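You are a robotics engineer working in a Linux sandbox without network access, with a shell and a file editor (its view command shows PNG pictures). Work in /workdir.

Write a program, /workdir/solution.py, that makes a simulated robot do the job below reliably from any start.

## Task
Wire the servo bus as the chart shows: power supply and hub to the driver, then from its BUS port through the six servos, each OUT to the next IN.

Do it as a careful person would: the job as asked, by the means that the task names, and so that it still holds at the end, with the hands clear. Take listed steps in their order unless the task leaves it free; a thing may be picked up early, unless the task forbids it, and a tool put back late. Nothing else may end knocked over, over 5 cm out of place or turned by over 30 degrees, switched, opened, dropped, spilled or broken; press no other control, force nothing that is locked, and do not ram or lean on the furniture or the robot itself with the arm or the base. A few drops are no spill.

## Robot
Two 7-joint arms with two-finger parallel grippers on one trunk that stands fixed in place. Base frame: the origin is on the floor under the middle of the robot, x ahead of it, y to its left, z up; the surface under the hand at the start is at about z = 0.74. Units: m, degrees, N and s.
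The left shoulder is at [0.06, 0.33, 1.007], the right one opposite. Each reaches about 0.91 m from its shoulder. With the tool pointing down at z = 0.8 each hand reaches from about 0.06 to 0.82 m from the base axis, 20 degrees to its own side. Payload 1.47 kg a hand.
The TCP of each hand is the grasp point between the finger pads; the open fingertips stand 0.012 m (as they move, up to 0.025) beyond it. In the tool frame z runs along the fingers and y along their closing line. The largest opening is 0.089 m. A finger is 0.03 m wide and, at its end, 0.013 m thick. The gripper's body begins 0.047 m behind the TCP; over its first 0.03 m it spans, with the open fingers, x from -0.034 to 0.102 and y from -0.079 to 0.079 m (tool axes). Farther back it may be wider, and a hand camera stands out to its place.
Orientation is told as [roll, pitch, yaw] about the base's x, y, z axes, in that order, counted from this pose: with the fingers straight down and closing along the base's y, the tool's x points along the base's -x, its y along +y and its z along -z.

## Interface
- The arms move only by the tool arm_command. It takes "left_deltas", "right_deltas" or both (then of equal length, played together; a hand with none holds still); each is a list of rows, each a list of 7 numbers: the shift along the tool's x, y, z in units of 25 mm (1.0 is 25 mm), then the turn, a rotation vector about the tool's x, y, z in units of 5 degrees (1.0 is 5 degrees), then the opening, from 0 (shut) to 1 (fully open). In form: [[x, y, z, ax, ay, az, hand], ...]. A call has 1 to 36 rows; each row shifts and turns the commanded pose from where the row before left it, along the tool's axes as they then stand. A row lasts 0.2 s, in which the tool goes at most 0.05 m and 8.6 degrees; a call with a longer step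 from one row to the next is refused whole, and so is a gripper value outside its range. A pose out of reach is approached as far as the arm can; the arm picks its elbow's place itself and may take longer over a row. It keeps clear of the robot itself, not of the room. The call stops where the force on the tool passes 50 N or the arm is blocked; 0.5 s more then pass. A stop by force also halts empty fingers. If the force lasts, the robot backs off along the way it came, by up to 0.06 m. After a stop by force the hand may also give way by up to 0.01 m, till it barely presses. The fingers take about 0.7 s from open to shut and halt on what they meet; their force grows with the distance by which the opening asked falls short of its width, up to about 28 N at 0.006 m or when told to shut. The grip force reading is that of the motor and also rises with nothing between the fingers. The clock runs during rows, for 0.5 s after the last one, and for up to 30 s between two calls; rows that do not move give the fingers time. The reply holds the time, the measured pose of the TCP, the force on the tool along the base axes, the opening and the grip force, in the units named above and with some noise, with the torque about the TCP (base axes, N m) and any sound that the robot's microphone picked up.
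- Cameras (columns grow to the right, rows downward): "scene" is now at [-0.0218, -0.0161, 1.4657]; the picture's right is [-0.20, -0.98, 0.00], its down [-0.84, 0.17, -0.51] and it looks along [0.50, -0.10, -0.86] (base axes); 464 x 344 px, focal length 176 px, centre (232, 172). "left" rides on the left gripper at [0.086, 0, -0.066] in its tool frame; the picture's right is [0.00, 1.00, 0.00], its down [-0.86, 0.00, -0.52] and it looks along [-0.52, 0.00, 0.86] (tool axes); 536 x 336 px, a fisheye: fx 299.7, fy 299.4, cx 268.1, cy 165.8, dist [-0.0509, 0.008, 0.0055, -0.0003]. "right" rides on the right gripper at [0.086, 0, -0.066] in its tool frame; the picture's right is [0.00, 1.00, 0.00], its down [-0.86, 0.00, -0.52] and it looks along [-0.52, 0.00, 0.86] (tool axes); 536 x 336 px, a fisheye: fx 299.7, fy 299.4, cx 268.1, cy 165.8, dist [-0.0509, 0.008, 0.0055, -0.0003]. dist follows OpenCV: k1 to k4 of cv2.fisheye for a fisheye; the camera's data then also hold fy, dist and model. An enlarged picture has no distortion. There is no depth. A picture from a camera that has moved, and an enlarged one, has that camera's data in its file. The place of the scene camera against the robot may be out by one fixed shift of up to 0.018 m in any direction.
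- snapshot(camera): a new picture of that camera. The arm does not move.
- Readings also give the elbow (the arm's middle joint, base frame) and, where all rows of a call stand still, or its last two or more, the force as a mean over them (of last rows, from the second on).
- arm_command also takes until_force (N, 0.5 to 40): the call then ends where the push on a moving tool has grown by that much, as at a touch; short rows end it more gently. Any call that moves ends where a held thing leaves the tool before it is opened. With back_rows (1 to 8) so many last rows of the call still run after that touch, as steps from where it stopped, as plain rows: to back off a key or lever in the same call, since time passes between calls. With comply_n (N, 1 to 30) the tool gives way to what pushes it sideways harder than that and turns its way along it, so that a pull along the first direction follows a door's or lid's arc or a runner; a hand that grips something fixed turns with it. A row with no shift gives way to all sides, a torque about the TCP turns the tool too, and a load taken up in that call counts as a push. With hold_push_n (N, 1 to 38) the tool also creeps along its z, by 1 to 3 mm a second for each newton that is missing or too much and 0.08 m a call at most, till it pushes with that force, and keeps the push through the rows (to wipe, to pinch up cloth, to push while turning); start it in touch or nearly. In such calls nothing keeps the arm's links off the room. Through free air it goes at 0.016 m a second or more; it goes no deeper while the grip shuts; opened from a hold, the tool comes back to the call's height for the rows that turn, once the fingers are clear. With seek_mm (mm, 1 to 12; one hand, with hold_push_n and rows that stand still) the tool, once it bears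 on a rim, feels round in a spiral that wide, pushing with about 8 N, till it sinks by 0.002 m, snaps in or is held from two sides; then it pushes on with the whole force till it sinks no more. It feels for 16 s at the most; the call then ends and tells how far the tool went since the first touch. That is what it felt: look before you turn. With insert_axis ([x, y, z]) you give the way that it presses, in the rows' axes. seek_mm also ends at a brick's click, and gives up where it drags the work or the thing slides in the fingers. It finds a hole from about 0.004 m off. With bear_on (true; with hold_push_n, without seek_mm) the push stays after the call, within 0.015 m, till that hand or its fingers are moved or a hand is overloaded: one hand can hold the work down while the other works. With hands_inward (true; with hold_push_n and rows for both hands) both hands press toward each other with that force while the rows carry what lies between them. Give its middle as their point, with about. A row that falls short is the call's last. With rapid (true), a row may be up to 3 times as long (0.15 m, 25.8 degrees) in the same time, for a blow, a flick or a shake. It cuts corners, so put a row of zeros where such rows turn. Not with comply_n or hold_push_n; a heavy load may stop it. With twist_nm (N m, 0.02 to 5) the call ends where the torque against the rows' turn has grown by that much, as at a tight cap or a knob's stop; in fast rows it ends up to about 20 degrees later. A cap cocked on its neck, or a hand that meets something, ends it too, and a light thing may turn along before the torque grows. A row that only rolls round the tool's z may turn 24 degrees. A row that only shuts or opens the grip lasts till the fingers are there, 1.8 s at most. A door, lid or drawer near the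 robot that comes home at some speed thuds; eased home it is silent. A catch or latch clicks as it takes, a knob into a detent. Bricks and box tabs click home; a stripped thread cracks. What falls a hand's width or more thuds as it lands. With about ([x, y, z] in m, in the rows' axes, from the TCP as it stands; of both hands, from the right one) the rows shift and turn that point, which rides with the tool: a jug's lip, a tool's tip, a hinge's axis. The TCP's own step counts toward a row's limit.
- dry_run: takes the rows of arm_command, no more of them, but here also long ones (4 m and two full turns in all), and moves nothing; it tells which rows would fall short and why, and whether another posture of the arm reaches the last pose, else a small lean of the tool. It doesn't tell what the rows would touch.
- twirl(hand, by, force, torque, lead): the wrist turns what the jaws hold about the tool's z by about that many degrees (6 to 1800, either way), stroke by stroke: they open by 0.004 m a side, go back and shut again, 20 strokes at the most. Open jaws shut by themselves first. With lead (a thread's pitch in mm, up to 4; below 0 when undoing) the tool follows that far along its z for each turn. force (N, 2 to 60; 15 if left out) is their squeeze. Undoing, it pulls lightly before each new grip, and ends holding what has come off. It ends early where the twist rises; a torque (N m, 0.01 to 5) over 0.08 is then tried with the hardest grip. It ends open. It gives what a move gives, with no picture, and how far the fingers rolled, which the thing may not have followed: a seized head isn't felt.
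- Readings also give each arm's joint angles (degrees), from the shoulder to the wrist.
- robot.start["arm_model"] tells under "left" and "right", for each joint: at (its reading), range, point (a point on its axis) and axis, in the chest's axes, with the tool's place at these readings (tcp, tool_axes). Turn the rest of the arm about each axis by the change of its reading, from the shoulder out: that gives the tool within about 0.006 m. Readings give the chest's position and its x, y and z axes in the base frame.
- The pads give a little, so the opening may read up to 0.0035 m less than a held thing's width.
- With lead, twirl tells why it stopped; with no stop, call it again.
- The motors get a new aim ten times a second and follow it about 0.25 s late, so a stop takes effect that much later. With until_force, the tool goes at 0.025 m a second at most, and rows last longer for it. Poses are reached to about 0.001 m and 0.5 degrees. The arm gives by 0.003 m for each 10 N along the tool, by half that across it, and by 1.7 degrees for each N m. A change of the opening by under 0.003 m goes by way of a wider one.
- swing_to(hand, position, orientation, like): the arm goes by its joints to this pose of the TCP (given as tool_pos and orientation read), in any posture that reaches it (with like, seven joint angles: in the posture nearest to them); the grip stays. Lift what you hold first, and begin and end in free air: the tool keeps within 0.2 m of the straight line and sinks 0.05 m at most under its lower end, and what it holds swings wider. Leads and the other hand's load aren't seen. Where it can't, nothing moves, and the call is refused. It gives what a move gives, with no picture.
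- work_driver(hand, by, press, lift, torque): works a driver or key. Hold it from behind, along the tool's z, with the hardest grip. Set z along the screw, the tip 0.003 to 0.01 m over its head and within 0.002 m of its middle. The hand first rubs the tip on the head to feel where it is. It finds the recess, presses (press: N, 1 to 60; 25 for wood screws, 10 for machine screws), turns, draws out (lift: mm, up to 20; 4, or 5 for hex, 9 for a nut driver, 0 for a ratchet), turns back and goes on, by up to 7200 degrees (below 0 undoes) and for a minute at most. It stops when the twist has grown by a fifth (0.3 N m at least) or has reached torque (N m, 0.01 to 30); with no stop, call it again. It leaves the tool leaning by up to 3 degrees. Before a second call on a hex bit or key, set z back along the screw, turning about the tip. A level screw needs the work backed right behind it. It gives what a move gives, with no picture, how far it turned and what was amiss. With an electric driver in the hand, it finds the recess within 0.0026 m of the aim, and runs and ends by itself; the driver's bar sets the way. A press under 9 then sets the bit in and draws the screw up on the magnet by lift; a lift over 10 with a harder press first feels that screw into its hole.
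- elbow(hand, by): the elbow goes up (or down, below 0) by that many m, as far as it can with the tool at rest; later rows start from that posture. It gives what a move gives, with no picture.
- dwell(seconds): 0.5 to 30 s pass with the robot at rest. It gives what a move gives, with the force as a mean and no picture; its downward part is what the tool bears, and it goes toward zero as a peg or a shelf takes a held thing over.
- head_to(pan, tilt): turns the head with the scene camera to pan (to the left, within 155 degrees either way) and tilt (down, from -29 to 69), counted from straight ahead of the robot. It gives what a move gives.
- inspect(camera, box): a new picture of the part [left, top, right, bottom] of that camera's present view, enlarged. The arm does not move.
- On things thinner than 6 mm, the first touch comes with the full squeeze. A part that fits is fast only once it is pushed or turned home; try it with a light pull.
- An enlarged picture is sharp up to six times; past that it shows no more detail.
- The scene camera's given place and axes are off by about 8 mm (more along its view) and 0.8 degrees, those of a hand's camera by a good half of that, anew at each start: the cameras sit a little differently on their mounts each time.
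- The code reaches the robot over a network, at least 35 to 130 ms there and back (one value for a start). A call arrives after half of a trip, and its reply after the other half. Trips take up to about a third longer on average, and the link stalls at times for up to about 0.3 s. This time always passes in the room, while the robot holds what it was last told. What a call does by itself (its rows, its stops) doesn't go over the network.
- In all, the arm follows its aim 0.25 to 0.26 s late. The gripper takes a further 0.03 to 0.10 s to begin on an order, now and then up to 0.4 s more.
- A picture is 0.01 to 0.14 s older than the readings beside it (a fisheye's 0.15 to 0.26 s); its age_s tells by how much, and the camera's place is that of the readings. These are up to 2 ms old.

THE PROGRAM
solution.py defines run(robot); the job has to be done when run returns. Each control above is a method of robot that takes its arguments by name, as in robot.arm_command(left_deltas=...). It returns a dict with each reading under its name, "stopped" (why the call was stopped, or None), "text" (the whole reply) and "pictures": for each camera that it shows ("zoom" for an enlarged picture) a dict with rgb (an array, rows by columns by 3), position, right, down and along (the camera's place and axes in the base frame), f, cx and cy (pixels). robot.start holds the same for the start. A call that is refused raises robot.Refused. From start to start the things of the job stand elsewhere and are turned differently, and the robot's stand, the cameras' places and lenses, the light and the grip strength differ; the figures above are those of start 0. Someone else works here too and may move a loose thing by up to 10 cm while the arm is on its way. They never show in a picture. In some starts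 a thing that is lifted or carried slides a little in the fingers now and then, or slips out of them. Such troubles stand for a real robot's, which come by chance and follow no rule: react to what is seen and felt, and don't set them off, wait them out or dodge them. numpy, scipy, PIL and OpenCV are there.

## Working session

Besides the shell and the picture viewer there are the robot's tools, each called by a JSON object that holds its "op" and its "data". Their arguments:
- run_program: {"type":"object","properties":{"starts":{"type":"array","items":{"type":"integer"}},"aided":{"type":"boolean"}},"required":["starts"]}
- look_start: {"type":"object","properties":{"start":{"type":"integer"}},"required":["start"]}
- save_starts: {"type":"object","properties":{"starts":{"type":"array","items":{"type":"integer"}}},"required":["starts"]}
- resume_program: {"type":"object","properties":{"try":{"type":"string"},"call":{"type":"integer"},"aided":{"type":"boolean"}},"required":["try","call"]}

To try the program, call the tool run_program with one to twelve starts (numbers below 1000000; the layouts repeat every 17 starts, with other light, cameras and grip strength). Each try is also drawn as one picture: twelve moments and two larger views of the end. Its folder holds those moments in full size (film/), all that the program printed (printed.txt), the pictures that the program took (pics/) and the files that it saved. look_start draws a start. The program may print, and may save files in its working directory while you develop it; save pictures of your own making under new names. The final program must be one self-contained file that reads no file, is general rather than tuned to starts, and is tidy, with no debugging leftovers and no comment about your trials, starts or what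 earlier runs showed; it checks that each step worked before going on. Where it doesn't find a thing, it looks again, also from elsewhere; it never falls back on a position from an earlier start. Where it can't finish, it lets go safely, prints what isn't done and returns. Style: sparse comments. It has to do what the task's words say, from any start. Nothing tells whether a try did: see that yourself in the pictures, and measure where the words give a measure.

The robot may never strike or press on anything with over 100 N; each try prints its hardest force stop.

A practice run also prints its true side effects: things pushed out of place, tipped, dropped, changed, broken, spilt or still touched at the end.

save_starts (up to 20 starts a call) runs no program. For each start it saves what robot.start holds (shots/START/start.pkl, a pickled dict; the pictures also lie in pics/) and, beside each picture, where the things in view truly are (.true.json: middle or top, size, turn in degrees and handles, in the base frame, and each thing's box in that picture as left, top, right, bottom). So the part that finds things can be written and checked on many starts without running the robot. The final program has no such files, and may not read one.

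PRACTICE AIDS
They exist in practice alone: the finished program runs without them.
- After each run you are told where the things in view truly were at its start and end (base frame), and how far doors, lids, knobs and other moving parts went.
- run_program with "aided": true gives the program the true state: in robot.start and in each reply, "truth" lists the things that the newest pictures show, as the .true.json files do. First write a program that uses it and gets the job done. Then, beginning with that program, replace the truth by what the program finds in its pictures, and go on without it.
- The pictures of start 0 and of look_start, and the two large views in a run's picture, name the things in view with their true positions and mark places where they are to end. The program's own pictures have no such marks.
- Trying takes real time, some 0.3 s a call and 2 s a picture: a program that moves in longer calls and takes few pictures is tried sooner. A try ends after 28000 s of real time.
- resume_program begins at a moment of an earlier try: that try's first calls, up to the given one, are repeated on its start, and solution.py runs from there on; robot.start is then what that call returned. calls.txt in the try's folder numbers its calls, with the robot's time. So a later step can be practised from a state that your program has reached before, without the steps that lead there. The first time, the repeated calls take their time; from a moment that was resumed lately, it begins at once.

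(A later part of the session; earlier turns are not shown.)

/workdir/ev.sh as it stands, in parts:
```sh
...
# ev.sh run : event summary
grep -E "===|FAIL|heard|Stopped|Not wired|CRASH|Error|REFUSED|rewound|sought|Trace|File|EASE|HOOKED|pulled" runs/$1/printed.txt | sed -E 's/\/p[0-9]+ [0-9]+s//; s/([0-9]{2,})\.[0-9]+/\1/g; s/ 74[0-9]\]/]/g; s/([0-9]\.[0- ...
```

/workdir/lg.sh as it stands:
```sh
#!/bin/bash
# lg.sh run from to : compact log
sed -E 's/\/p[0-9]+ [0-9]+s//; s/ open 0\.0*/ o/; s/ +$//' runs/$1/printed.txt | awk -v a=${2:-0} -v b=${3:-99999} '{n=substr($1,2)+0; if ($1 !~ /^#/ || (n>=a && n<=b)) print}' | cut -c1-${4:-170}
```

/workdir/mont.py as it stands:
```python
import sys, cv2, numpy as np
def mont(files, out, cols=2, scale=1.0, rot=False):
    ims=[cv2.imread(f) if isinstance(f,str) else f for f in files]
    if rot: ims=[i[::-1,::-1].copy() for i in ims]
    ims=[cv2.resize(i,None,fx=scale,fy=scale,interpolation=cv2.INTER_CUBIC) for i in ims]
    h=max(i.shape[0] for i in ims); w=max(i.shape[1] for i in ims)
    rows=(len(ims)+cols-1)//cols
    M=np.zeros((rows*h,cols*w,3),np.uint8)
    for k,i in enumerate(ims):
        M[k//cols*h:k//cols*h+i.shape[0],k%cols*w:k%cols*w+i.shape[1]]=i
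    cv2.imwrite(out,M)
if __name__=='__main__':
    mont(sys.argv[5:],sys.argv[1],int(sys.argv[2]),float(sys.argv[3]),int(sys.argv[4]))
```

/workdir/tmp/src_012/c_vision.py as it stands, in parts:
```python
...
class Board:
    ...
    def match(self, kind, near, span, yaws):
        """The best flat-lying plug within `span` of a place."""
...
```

View /workdir/tmp/m1.jpg

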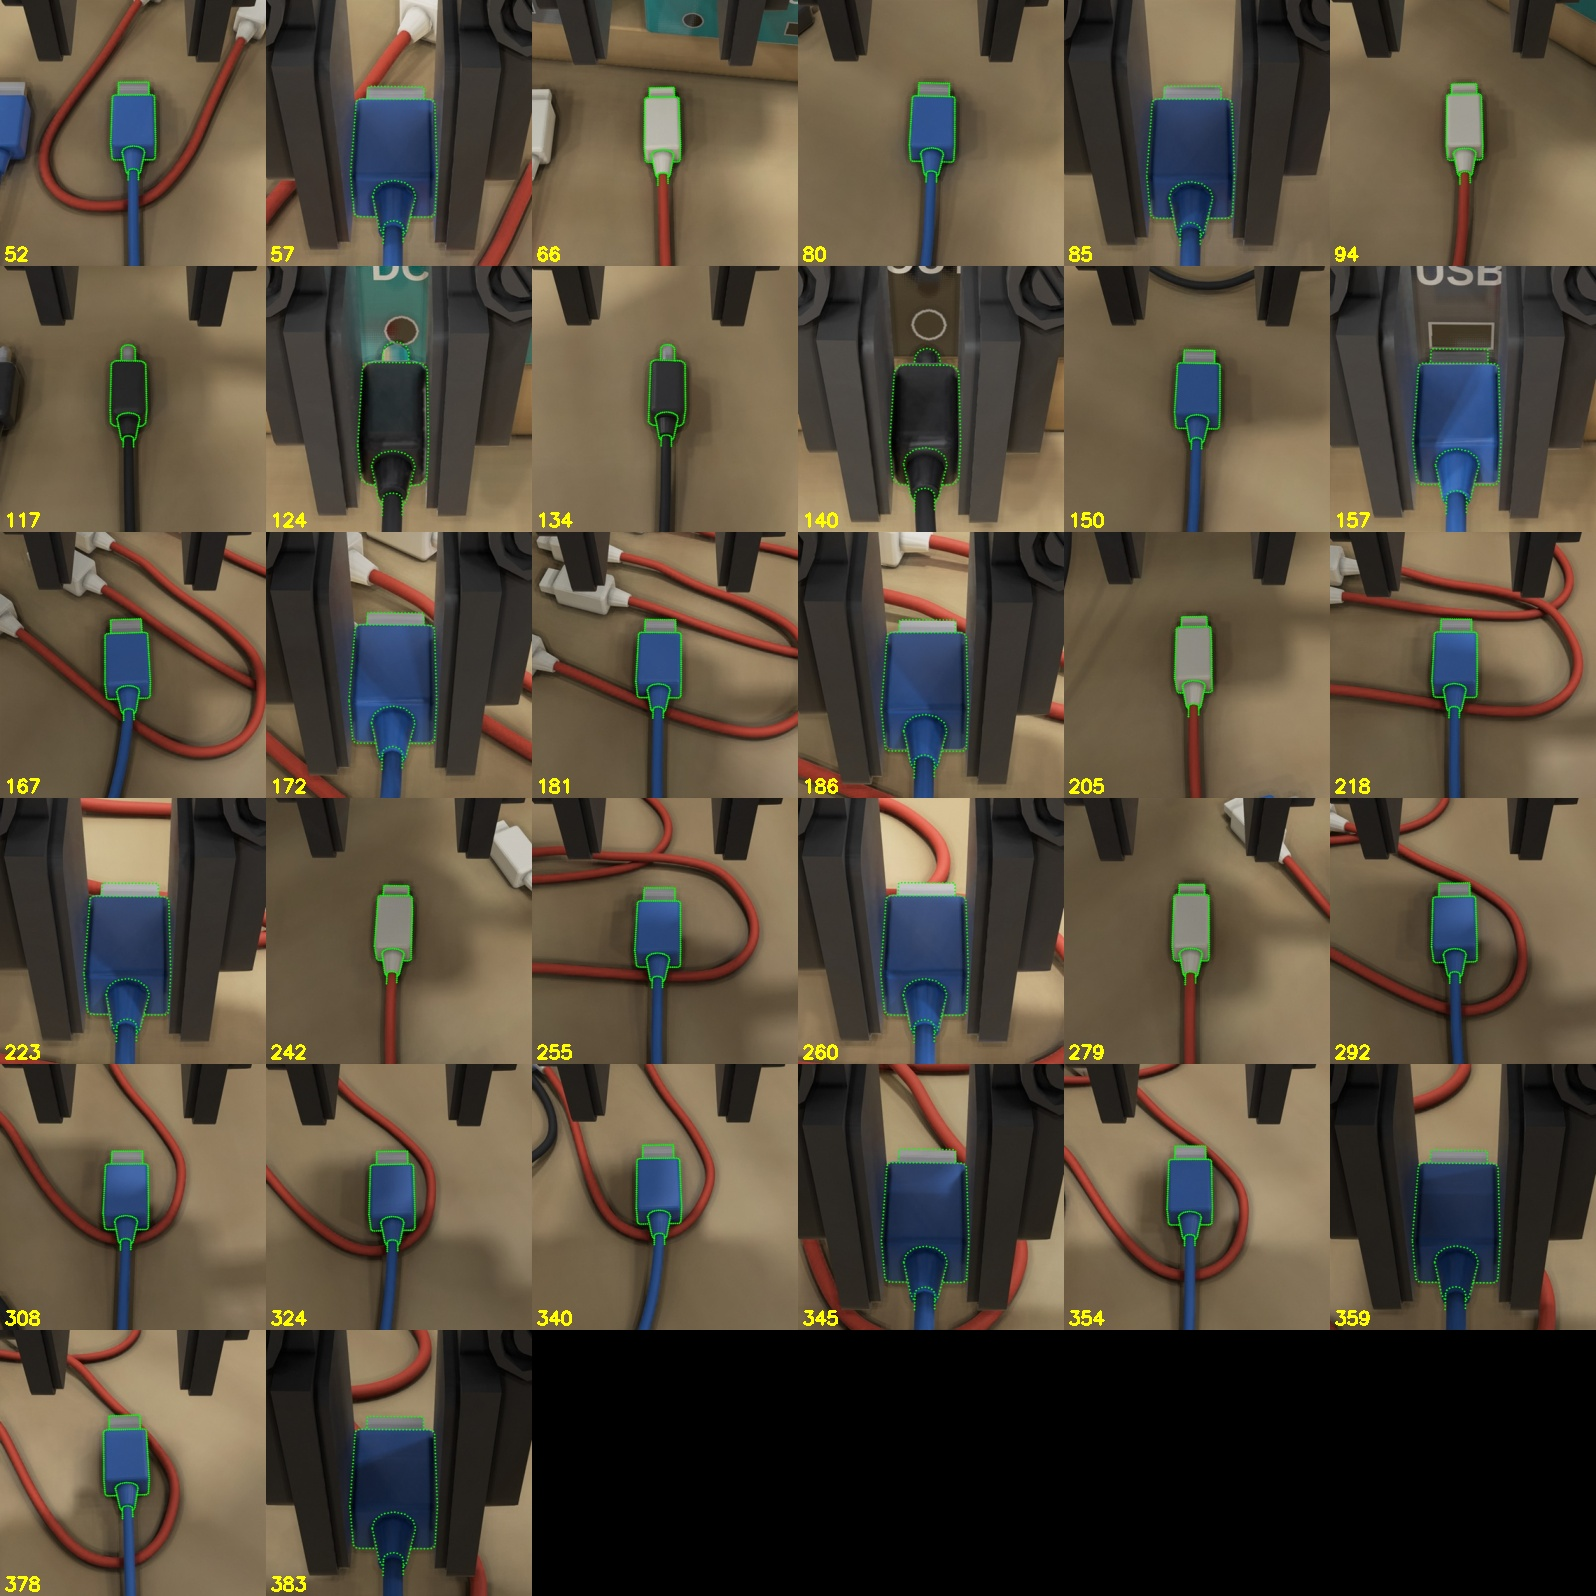

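View /workdir/tmp/m.jpg

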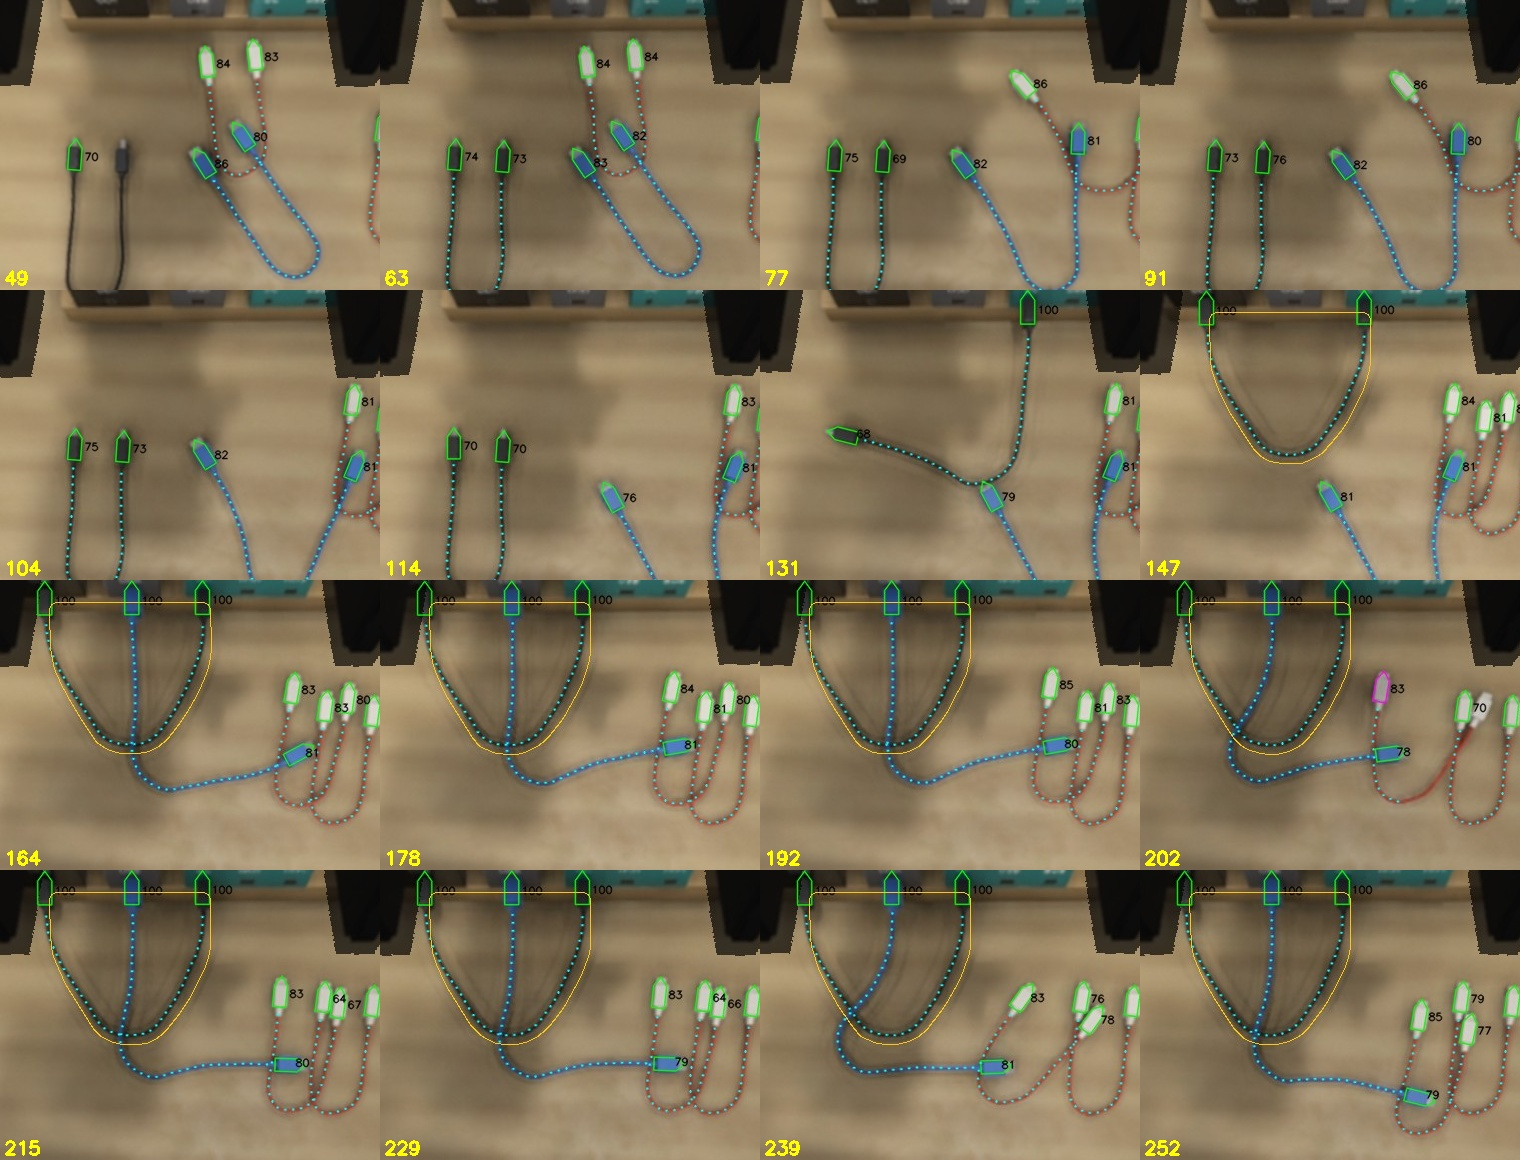

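```bash
cd /workdir && cat > fm.py <<'EOF'
"""fm.py scale cols run:n[:kind] ... : montage of chosen debug pictures"""
import sys,glob,cv2,numpy as np,os
from mont import mont
sc,cols=float(sys.argv[1]),int(sys.argv[2]); ims=[]
for a in sys.argv[3:]:
    run,n=a.split(":")[:2]; kind=(a.split(":")+["*"])[2]
    for n in n.split(","):
        for f in sorted(glob.glob(f"runs/{run}/d{int(n):04d}_{kind}.jpg")):
            im=cv2.imread(f)
            im=im[:380,80:460] if "board" in f else cv2.resize(im,(380,380),interpolation=cv2.INTER_AREA)
            im=cv2.resize(im,None,fx=sc,fy=sc,interpolation=cv2.INTER_AREA if sc<1 else cv2.INTER_CUBIC)
            cv2.putText(im,run.split("start")[1]+":"+n,(4,im.shape[0]-6),0,0.6,(0,255,255),2); ims.append(im)
mont(ims,"tmp/m.jpg",cols)
EOF
for s in 1 3 4 5 6; do echo "--- $s"; grep -E "close|hold|FAIL take|grip 0" runs/012_start$s/printed.txt | sed -E 's/\/p[0-9]+ [0-9]+s//' | grep -B3 "FAIL take" | grep -v "^--" | sed -E 's/hold .*tilt/hold/; s/\[[^]]*\] //g' | cut -c1-110; done
```

```text
--- 1
--- 3
#139 close 14 0.9571 fit 0.9322 covered 0 beside 1.885
#142 left grip 0 -> 13.2 26.1 F [0.12 -0.66 -0.03]
#152 close 18 0.8903 fit 0.9327 covered 0 beside 243.4
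#154 FAIL take
#174 left grip 0 -> 15.8 25.3 F [-0.27 0.06 0.02]
#178 hold -0.1869 1.867 0.7809 covered 0.03145
#188 close -52 0.9432 fit 0.8697 covered 0 beside 37.69
#190 FAIL take
#215 close -98 0.8429 fit 0.8316 covered 0.005391 beside 60.29
#218 left grip 0 -> 16 26 F [0.02 -0.14 0.77]
#220 hold 1.688 -7.878 0.7692 covered 0.1204
#222 FAIL take
#252 close -102 0.8391 fit 0.809 covered 0 beside 68.62
#255 left grip 0 -> 15.9 25.3 F [0.06 0.23 0.02]
#257 hold 1.159 2.128 0.7501 covered 0.2435
#259 FAIL take
#266 close -104 0.8169 fit 0.8579 covered 0.01617 beside 58.67
#269 left grip 0 -> 15.8 25.7 F [-0.04 0.02 0.12]
#271 hold 1.438 -3.026 0.7672 covered 0.1824
#273 FAIL take
--- 4
--- 5
#118 close 18 0.9417 fit 0.9087 covered 0 beside 4.934
#121 right grip 0 -> 13.2 28 F [0.1 -0.41 0.38]
#132 close 6 0.954 fit 0.9249 covered 0 beside 0.08673
#134 FAIL take
#186 hold 0.6693 3.014 0.7614 covered 0.04043
#189 hold 0.01529 -0.1702 0.768 covered 0.01797
#199 close 8 0.9374 fit 0.9394 covered 0 beside 33.11
#201 FAIL take
#212 right grip 0 -> 2.8 28.2 F [0.03 -0.28 0.73]
#226 right grip 0 -> 5.7 26.4 F [0.16 -0.07 0.33]
#237 close 32 0.9506 fit 0.942 covered 0 beside 66.95
#239 FAIL take
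#416 right grip 0 -> 13.3 28 F [-0.01 -0.02 0.05]
#420 hold -0.1663 1.864 0.8127 covered 0
#430 close -62 0.9118 fit 0.9542 covered 0 beside 168.6
#432 FAIL take
#440 right grip 0 -> 6.4 26.5 F [0.2 -0.21 0.34]
#448 close -64 0.8978 fit 0.9477 covered 0 beside 170.9
#450 FAIL take
--- 6
#362 right grip 0 -> 12.7 28 F [-0.38 -0.31 -0.01]
#366 hold -0.0481 2.389 0.8303 covered 0
#378 close -108 0.8387 fit 0.919 covered 0 beside 60.58
#380 FAIL take
#393 right grip 0 -> 5.8 26.4 F [0.03 -0.05 0.02]
#405 close -110 0.8276 fit 0.9153 covered 0 beside 67.1
#407 FAIL take
```

```bash
cd /workdir && python3 fm.py 0.9 4 012_start3:152,188:fit 012_start5:132,199,237,430:fit 012_start6:378,405:fit && L(){ ./lg.sh $1 $2 $3 150 | grep -vE "pair|^Not|^Stopped|^$"; }; L 012_start3 152 154; L 012_start3 188 190;  L 012_start5 132 136; L 012_start5 199 201; L 012_start5 237 239; L 012_start5 430 432; L 012_start6 378 380;
```

```text
#152 close [409.7 68.17 746.3] 18 0.8903 fit [-0.04548 -0.08262 -1.18] [0.2068 -0.9324 -0.9464] 0.9327 covered 0 beside 243.4
#153 left at [0.4028 0.0672 0.8156] [0.3 0 17] off [-0.2 1.2 0.3] F [-0.4 0.5 0.2] o195
#154 left at [0.4034 0.0669 0.777] [0.3 0 17] off [0.4 0.9 6.9] F [-0.7 -0.2 1.5] o2 stopped in row 10 (left hand): the force on the tool changed by a
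#154 FAIL take
#188 close [377.3 53.57 746.3] -52 0.9432 fit [0.3687 -0.6169 -0.8766] [-0.2704 3.084 1.31] 0.8697 covered 0 beside 37.69
#189 left at [0.3728 0.0567 0.8151] [0 0 -50.9] off [-0.4 -1.7 -0.2] F [-0.8 0.6 0.6] o231
#190 left at [0.3734 0.0586 0.777] [-0.1 0 -50.9] off [0.2 0.2 6.9] F [-0.3 0.4 0.7] o231 stopped in row 11 (left hand): the force on the tool changed
#190 FAIL take
#132 close [637.2 73.31 746.5] 6 0.954 fit [0.8023 -0.04237 -1.154] [-0.9461 0.4743 0.6384] 0.9249 covered 0 beside 0.08673
#133 left at [0.6282 0.0717 0.8367] [0.1 -0.1 5.8] off [-2.8 -0.8 21.2] F [0.4 -0.5 0.6] o229
#134 left at [0.6288 0.0704 0.8184] [0.1 -0.1 5.8] off [-2.2 -2.1 49.9] F [0.4 0.4 -0.2] o229
#134 FAIL take
#135 left at [0.6293 0.0683 0.8367] [-0.1 -0.1 5.3] off [0.5 -2.1 -13.8] F [-0.6 -0.7 0.6] o229
#135 HOOKED
#136 left grip 8 -> 7.7 0 F [0.14 0.09 0.22]
#199 close [598 88.24 746.5] 8 0.9374 fit [0.5344 0.1235 -1.269] [-1.721 -1.136 1.204] 0.9394 covered 0 beside 33.11
#200 left at [0.5916 0.0866 0.8153] [0.1 0.1 9.4] off [-0 -0.6 -0.2] F [0.9 -0.7 -0.3] o199
#201 left at [0.5921 0.0859 0.7771] [0.1 0 9.4] off [0.5 -1.3 6.8] F [-0.1 0.4 1] o193 stopped in row 11 (left hand): the force on the tool changed by
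#201 FAIL take
#237 close [581.8 58.41 746.5] 32 0.9506 fit [0.1294 0.0201 -0.9789] [-0.9723 -0.3153 0.422] 0.942 covered 0 beside 66.95
#238 right at [0.5766 0.0555 0.8146] [0.1 0.1 32.5] off [0.6 0.8 -0.9] F [0.6 0.2 -0.3] o199
#239 right at [0.5765 0.0546 0.777] [0.1 0.1 32.4] off [0.5 -0.1 6.7] F [-0.7 -0.3 1.2] o199 stopped in row 9 (right hand): the force on the tool chan
#239 FAIL take
#430 close [579.4 -346.8 746.5] -62 0.9118 fit [0.07453 -0.2129 -0.6132] [-0.2847 0.5452 -0.06356] 0.9542 covered 0 beside 168.6
#431 right at [0.5767 -0.3418 0.8154] [0.2 0.2 -62] off [0.5 -1 -0.1] F [-0.4 0 -0.1] o205
#432 right at [0.5762 -0.3406 0.7773] [-0.1 -0.3 -62.1] off [0 0.2 7] F [-0.7 -0.3 -0.2] o205 stopped in row 10 (right hand): the force on the tool ch
#432 FAIL take
#378 close [502.5 -394.4 746] -108 0.8387 fit [-0.0252 0.03021 -0.9564] [-0.8489 -0.6245 -0.2724] 0.919 covered 0 beside 60.58
#379 right at [0.5061 -0.3861 0.8146] [-0.3 0.2 -108.2] off [1.4 1.6 -0.4] F [-0.8 0.1 -0.1] o195
#380 right at [0.5052 -0.3887 0.777] [0.1 0 -108.3] off [0.5 -1 7.2] F [0 -0.2 0.5] o195 stopped in row 10 (right hand): the force on the tool changed
#380 FAIL take
```

View /workdir/tmp/m.jpg

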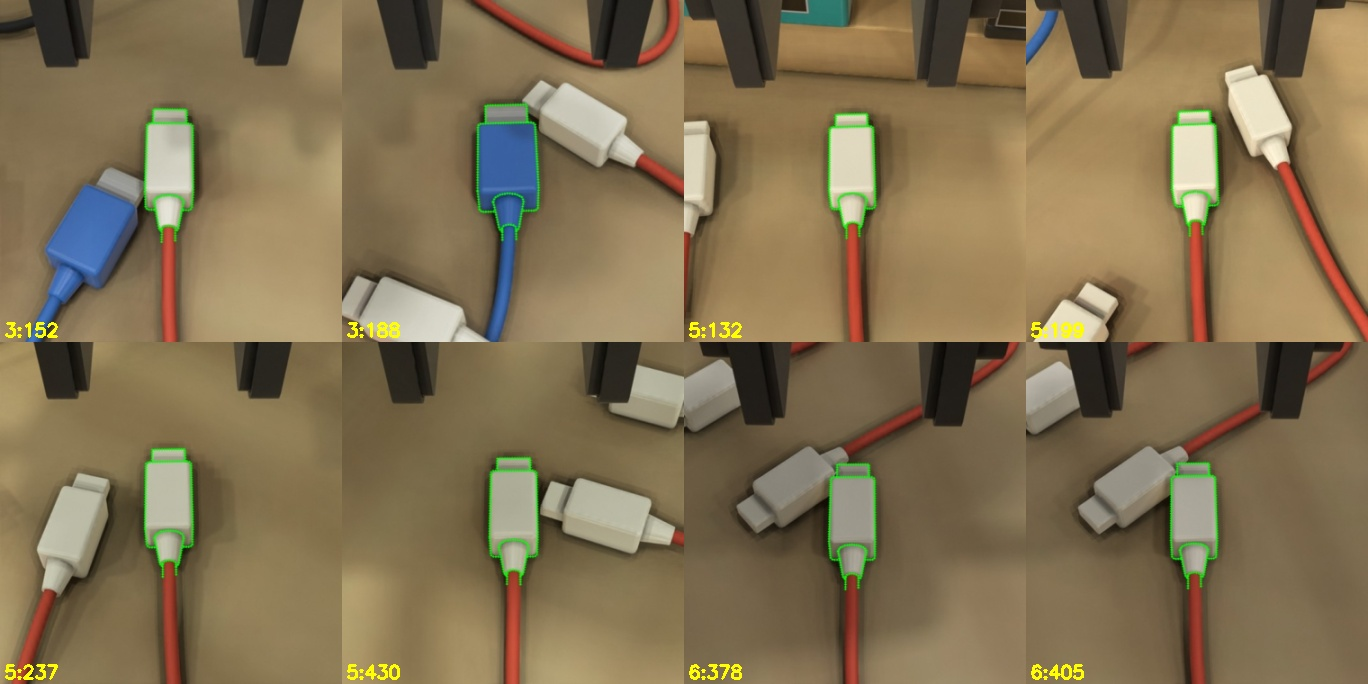

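```bash
cd /workdir && L(){ ./lg.sh $1 $2 $3 ${4:-150} | grep -vE "pair|^Not|^Stopped|^$"; echo; }; L 012_start1 157 172 190; L 012_start4 174 181; L 012_start4 227 233; L 012_start6 168 171;  L 012_start6 369 372; L 012_start3 358 365
```

```text
#157 hold [-7.349 -4.158e-14 22.27] -> [-7.298 -0.1924 21.85] tilt -0.0553 -2.079 0.7777 covered 0.01707
#157 rim [-0 0.1356 0.01693] 0.8079
#158 left at [0.6925 0.085 0.7962] [-0.3 1.1 0.2] off [-0.3 0.2 -0.1] F [-0.5 -1 -0.5] o16
#159 left at [0.6988 0.0826 0.7957] [0 1.6 -0.6] off [-19.1 -2.2 -0.6] F [-2.5 0.5 0.4] o16 stopped in row 13 (left hand): the force on the tool changed by as much as was asked; the commande
#159 pushed [1.844 -2.357 -0.9944] of 9
#160 left at [0.6927 0.0828 0.7948] [0 1.5 -0.6] off [0.7 0.2 -0.9] F [0.2 -0.2 0.5] o16
#161 left at [0.6871 0.0846 0.7959] [-0.2 1.2 -0.1] off [0.3 -0.1 -0.6] F [-0.09 0.16 0.01] o16
#162 hold [-7.298 -0.1924 21.85] -> [-7.768 -0.0535 22.77] tilt 0.01826 1.185 0.8012 covered 0.007188
#162 rim [-0 0.1616 0.02263] 0.8084
#163 left at [0.6913 0.0849 0.7969] [0.2 -0.1 -0.1] off [-0.5 0.3 -0.6] F [-0.2 0.6 -0.5] o16
#164 left at [0.7027 0.0847 0.7965] [-0.2 0.5 -0.5] off [-14.5 0 -0.8] F [-9.3 3.2 0.6] o16
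#164 pushed [6.629 -0.1942 -1.02] of 9
#165 heard: snap
#165 sought [10.86 -0.327 -1.171] stopped in row 3 (left hand): it sank and bears again, or is held from two sides; the commanded pose is now the measured one
#166 left grip 20 -> 20.1 0.2 F [-0.26 -0.09 -0.13]
#167 left at [0.7063 0.0826 0.8058] [-0.3 0.4 -1.4] off [-0.6 -2.2 -44.5] F [0 0.4 -0.4] o201
#167 HOOKED
#168 left grip 8 -> 8.6 0.1 F [0.56 -0.09 0.18]
#169 left at [0.7053 0.0824 0.8315] [-0.3 0.4 -1.4] off [-1 -0.2 -18.8] F [0.1 -0.6 -0.3] o86
#169 HOOKED
#170 left grip 8 -> 8.6 0 F [-0.09 -0.15 0.01]
#171 left at [0.7042 0.0807 0.8456] [-0.4 -0.1 -1.9] off [-1.1 -1.7 -4.7] F [0 0.2 0.4] o86
#172 dry left hand would fall short: row 2, 3, 4, 5 (row 2: joint 7 at its end (1 is at the shoulder); short by 0.009 m and 1.0 degrees; another posture of the

#174 heard: snap
#174 left at [0.7086 0.2346 0.7962] [-0.1 -0.7 -0.2] off [-10.4 -0.3 -0.5] F [-0.8 0.1 -0.9] o16 stopped in row 12 (left hand): the force on the tool 
#174 pushed [10.42 -0.2367 -1.145] of 9
#175 left grip 20 -> 19.9 0.1 F [-0.67 0.17 0.26]
#176 left at [0.7084 0.2347 0.7993] [0 -1.1 -0.1] off [-0.2 0.1 -51] F [-1.8 -0.4 0.1] o199 stopped in row 2 (left hand): the force on the tool change
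#176 HOOKED
#177 left grip 8 -> 16.3 23.9 F [-2.98 -0.3 1.32]
#178 left at [0.7085 0.2347 0.7989] [-0.1 -1 -0.1] off [0.1 0 -51.4] F [-0.9 0 -0.8] o163 stopped in row 2 (left hand): the force on the tool changed 
#178 HOOKED
#179 left grip 8 -> 16.3 23.9 F [-2.66 -0.17 0.5]
#180 left at [0.7086 0.2347 0.799] [-0.1 -0.7 -0.1] off [0.1 0 -51.3] F [-0.4 -1 0.2] o163 stopped in row 2 (left hand): the force on the tool changed
#180 HOOKED
#181 left grip 8 -> 16.3 24.1 F [-2.97 0.07 0.29]

#227 heard: snap
#227 left at [0.7083 0.1005 0.7967] [0.1 1.4 0] off [-9.2 -0.6 -0.6] F [-1.1 0.1 0.6] o127 stopped in row 11 (left hand): the force on the tool change
#227 pushed [9.213 -0.1332 -1.085] of 7
#228 left grip 16.7 -> 16.7 0 F [-0.21 -0.01 0.04]
#229 left at [0.7081 0.0998 0.8124] [0.1 1.3 0] off [-0.2 -0.7 -37.9] F [-0.4 -0.9 -0.6] o167
#229 HOOKED
#230 left grip 8 -> 7.8 0.1 F [-0.03 0.15 0.2]
#231 left at [0.7073 0.0998 0.8368] [0.1 1.3 -0.4] off [-0.8 0 -13.5] F [-0.3 0.1 -0.4] o78
#231 HOOKED
#232 left grip 8 -> 7.8 0 F [0.01 -0.03 -0.19]
#233 dry left hand would fall short: row 5, 6 (row 5: joint 7 at its end (1 is at the shoulder); short by 0.017 m and 1.0 degrees; another posture of 

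#168 left grip 20.1 -> 19.9 0.1 F [-0.11 -0.23 -0.25]
#169 left at [0.6581 0.0863 0.815] [0.1 -1.9 0] off [0.4 1.9 -35] F [-1.2 1.4 0.6] o199 stopped in row 5 (left hand): the force on the tool changed by
#169 HOOKED
#170 left grip 8 -> 8.1 0.4 F [-2.37 0.2 0.49]
#171 left at [0.6576 0.085 0.8497] [0.1 -1.9 0.1] off [-0.5 -1.3 -0.3] F [0.4 -0.01 0.13] o81

#369 right grip 16.7 -> 16.9 0 F [-1.19 -0.29 -0.85]
#370 right at [0.659 -0.3149 0.8175] [-0.1 0.6 0.1] off [0.7 -1.6 -32.5] F [-3.8 0 5] o171 stopped in row 6 (right hand): the force on the tool change
#370 HOOKED
#371 right grip 8 -> 8.4 1 F [-2.78 -1.28 0.96]
#372 right at [0.6586 -0.3154 0.8495] [-0.1 0.6 0.1] off [-0.4 -0.5 -0.5] F [-0.39 -0.31 0.14] o78

#358 heard: snap
#358 left at [0.5578 -0.005 0.7955] [-0.3 1.9 -0.6] off [-10.1 0.2 -0.9] F [-11.92 1.9 1.11] o131
#358 pushed [9.003 -0.2035 -1.353] of 7
#359 left grip 17.1 -> 17.3 0 F [-0.17 -0.11 -0.25]
#360 left at [0.5587 -0.0045 0.7966] [-0.4 1.8 -0.6] off [0.9 0.5 -53.7] F [0.1 -0.9 0.6] o173 stopped in row 2 (left hand): the force on the tool cha
#360 HOOKED
#361 left grip 8 -> 13.4 13.8 F [-0.28 -0.65 -0.2]
#362 left at [0.5585 -0.0049 0.7967] [-0.4 1.8 -0.6] off [-0.2 -0.4 -53.6] F [-0.7 -0.7 -0.2] o134 stopped in row 2 (left hand): the force on the tool
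#362 HOOKED
#363 left grip 8 -> 13.4 13.7 F [-0.26 -1.39 0.13]
#364 left at [0.5585 -0.0049 0.7967] [-0.5 1.8 -0.7] off [0 0 -53.6] F [-0.4 -0.9 -0.4] o134 stopped in row 2 (left hand): the force on the tool chang
#364 HOOKED
#365 left grip 8 -> 13.4 13.8 F [-0.33 -2.2 0.13]
```

```bash
cd /workdir && for s in 1 3 4 5 6; do grep -E " seat " runs/012_start$s/printed.txt | sed -E 's/\/p[0-9]+ [0-9]+s//; s/([0-9]\.[0-9]{2})[0-9]+/\1/g; s/seat //; s/servo /s/' | awk -v s=$s '{ printf "%s %s\n", s, $0}'; done | python3 -c "
import sys,re,numpy as np
R=[]
for l in sys.stdin:
    m=re.match(r'(\d) #(\d+) (.*) \[(\S+) (\S+) (\S+)\] yaw (\S+) tilt (\S+) score (\S+) rim (\S+)',l)
    v=[float(x) for x in m.groups()[3:]]; R.append(v)
    if abs(v[0])>1.2 or abs(v[1])>1.5 or abs(v[3])>5 or v[5]<0.7 or v[6]>0.45: print(l.strip())
R=np.array(R); print(len(R)); print(np.percentile(R,[5,25,50,75,95],axis=0).round(2))"
```

```text
3 #296 hub USB [2.60 -1.79 0] yaw 5.04 tilt -3.23 score 0.31 rim 0.49
3 #591 hub USB [2.43 0.84 0] yaw -1.92 tilt -2.68 score 0.24 rim 0.68
3 #747 hub USB [-1.32 -0.03 0] yaw 0.11 tilt 0.93 score 0.89 rim 0.15
3 #750 driver USB [2.06 0.45 0] yaw 7.70 tilt 2.07 score 0.83 rim 0.17
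3 #769 s6 IN [1.95 -0.08 0] yaw -2.52 tilt -3.53 score 0.32 rim 0.12
5 #519 hub USB [-1.29 -0.14 0] yaw -0.09 tilt 0.37 score 0.88 rim 0.18
5 #522 driver BUS [2.67 -0.15 0] yaw -0.41 tilt 1.45 score 0.91 rim 0.18
6 #482 supply OUT [1.50 -0.05 0] yaw 0.50 tilt 5.06 score 0.78 rim 0.08
6 #507 s6 IN [-1.59 -0.82 0] yaw -0.24 tilt 0.98 score 0.95 rim 0.19
98
[[-1.06 -0.77  0.   -1.25 -0.53  0.75  0.06]
 [-0.2  -0.23  0.   -0.35  1.71  0.88  0.13]
 [ 0.02  0.04  0.   -0.08  2.54  0.91  0.15]
 [ 0.42  0.38  0.    0.11  2.87  0.92  0.17]
 [ 1.57  0.91  0.    0.58  3.82  0.94  0.21]]
```

```bash
cd /workdir && python3 fm.py 0.8 5 012_start3:296,591,750,769,747:*seat 012_start5:522:*seat && cp tmp/m.jpg tmp/m1.jpg; L(){ ./lg.sh $1 $2 $3 ${4:-150} | grep -vE "pair|^Not|^Stopped|^$"; echo; }; L 012_start5 252 262 200; L 012_start3 284 305; python3 fm.py 0.8 5 012_start3:185,205,242,277,309,325,342,511,549,616,638,697,712,724:board; ls runs/012_start3/*board* | sed 's/.*d0//; s/_board.jpg//' | tr '\n' ' '
```

```text
#252 right at [0.551 0.0719 0.7753] [0 -12.2 19] off [0.1 -0.1 0] F [0.32 -0.04 -0.09] o18
#253 right grip 0 -> 12.7 27.9 F [0.24 -0.08 0.29]
#254 right at [0.551 0.0722 0.7914] [0 -12.2 19] off [0.1 0.2 0.1] F [0.22 -0.28 -0.33] o127
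#255 hold [-5.187 -2.47e-15 31.6] -> [-5.576 -0.1945 31.08] tilt -3.07 0.743 0.7271 covered 0
#256 right at [0.633 0.0951 0.8229] [0 -12.9 0] off [-0.3 -0.5 -0.8] F [-0.7 0.2 0.3] o127
#257 right at [0.6328 0.0948 0.804] [0 -13 0] off [-0.5 -0.8 0.3] F [-0.34 -0.19 -0.13] o127
#258 hold [-5.576 -0.1945 31.08] -> [-5.889 -0.3149 31.35] tilt -0.05696 -0.9043 0.8475 covered 0
#258 rim [-0 -0.4239 0.02775] 0.3751
#259 right at [0.6384 0.0958 0.8035] [0 -12.1 0] off [-1.2 -0.2 -0.4] F [0.5 -1.4 -0.4] o127
#260 right at [0.6499 0.0956 0.8037] [-0.3 -12 0] off [-13.3 -0.3 -0.1] F [3.8 0.6 -0.7] o127 stopped in row 9 (right hand): the force on the tool changed by as much as was asked; the commanded pose n
#260 pushed [6.475 -0.3106 -0.4093] of 7
#261 right at [0.6498 0.0952 0.8039] [0 -12.2 0.1] off [4.9 -0.4 0.2] F [0.6 0.6 0] o127 stopped in row 2 (right hand): the force on the tool changed by as much as was asked; the commanded pose now li
#261 pulled 6.479 stopped in row 2 (right hand): the force on the tool changed by as much as was asked; the commanded pose now lies on the row's line, as far along as the tool got
#262 right grip 16.7 -> 16.5 0 F [-0.18 -0.01 -0.08]

#284 left at [0.4215 0.2841 0.8183] [0.3 0.3 67.2] off [-1.1 -2.1 3] F [-0.5 -0.3 -0.3] o162
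#285 left at [0.4221 0.2858 0.7653] [-0.2 0.2 67.1] off [-0.5 -0.4 2] F [-0.7 -0.4 1.6] o162 stopped in row 15 (left hand): the force on the tool chan
#286 left grip 0 -> 2.7 26.3 F [-0.02 0.14 0.7]
#287 heard: pop
#287 left at [0.4253 0.312 0.7692] [-0.2 0.2 67.2] off [-5.3 -48.2 0.9] F [-0.2 -0.2 0.7] o27 stopped in row 8 (left hand): the force on the tool chan
#288 left at [0.424 0.2972 0.7678] [-0.2 0.2 67.1] off [0.3 0.1 -0.9] F [0.29 0.2 -0.33] o27
#289 left grip 14 -> 13.6 0.1 F [0.08 0.04 -0.07]
#290 left at [0.424 0.2967 0.8491] [-0.3 0.2 67.1] off [0.2 -0.4 -1.2] F [0.09 0.36 0.03] o136
#292 left at [0.5338 0.2205 0.8444] [0.2 0.2 0.2] off [0.3 0.4 -0.9] F [-0.16 0.17 -0.29] o887
#293 seat supply OUT [0.7134 -0.03069 0] yaw 0.1233 tilt 2.877 score 0.7928 rim 0.08098
#295 left at [0.5317 0.1404 0.8451] [0.2 0.2 -0.1] off [-1.9 0.3 -0.2] F [-0.18 -0.18 -0.12] o887
#296 seat hub USB [2.607 -1.792 0] yaw 5.047 tilt -3.232 score 0.3113 rim 0.4993
#296 === reseat hub USB
#298 left at [0.5515 0.1409 0.8387] [0.2 0 0] off [-1.5 0.8 -1.6] F [0.39 -0.03 -0.17] o211
#299 left at [0.5528 0.1398 0.8159] [0.2 0 -0.1] off [-0.2 -0.3 0.6] F [1.6 -0.1 0.6] o211
#300 left at [0.5533 0.1407 0.7967] [0.2 0 0] off [0.3 0.6 -0.5] F [0.12 0.12 0.37] o211
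#301 left grip 0 -> 0 19.6 F [0.18 -0.13 0.06]
#302 left grip 6 -> 6 0.1 F [-0.08 0.14 0.25]
#303 left at [0.5532 0.1405 0.8491] [0.2 0 0] off [0.1 0.2 -1.2] F [0.19 0.32 0.02] o6
#305 left at [0.5331 0.0738 0.8462] [0.1 0.1 0.1] off [-0.6 -1.3 0.9] F [0.01 -0.1 -0.02] o887

049 062 077 090 103 120 136 149 158 168 185 194 205 226 242 263 277 309 325 342 371 393 409 425 446 462 478 494 511 528 531 534 537 540 549 569 572 575 578 581 584 616 627 638 652 662 671 687 691 694 697 712 724 741 
```

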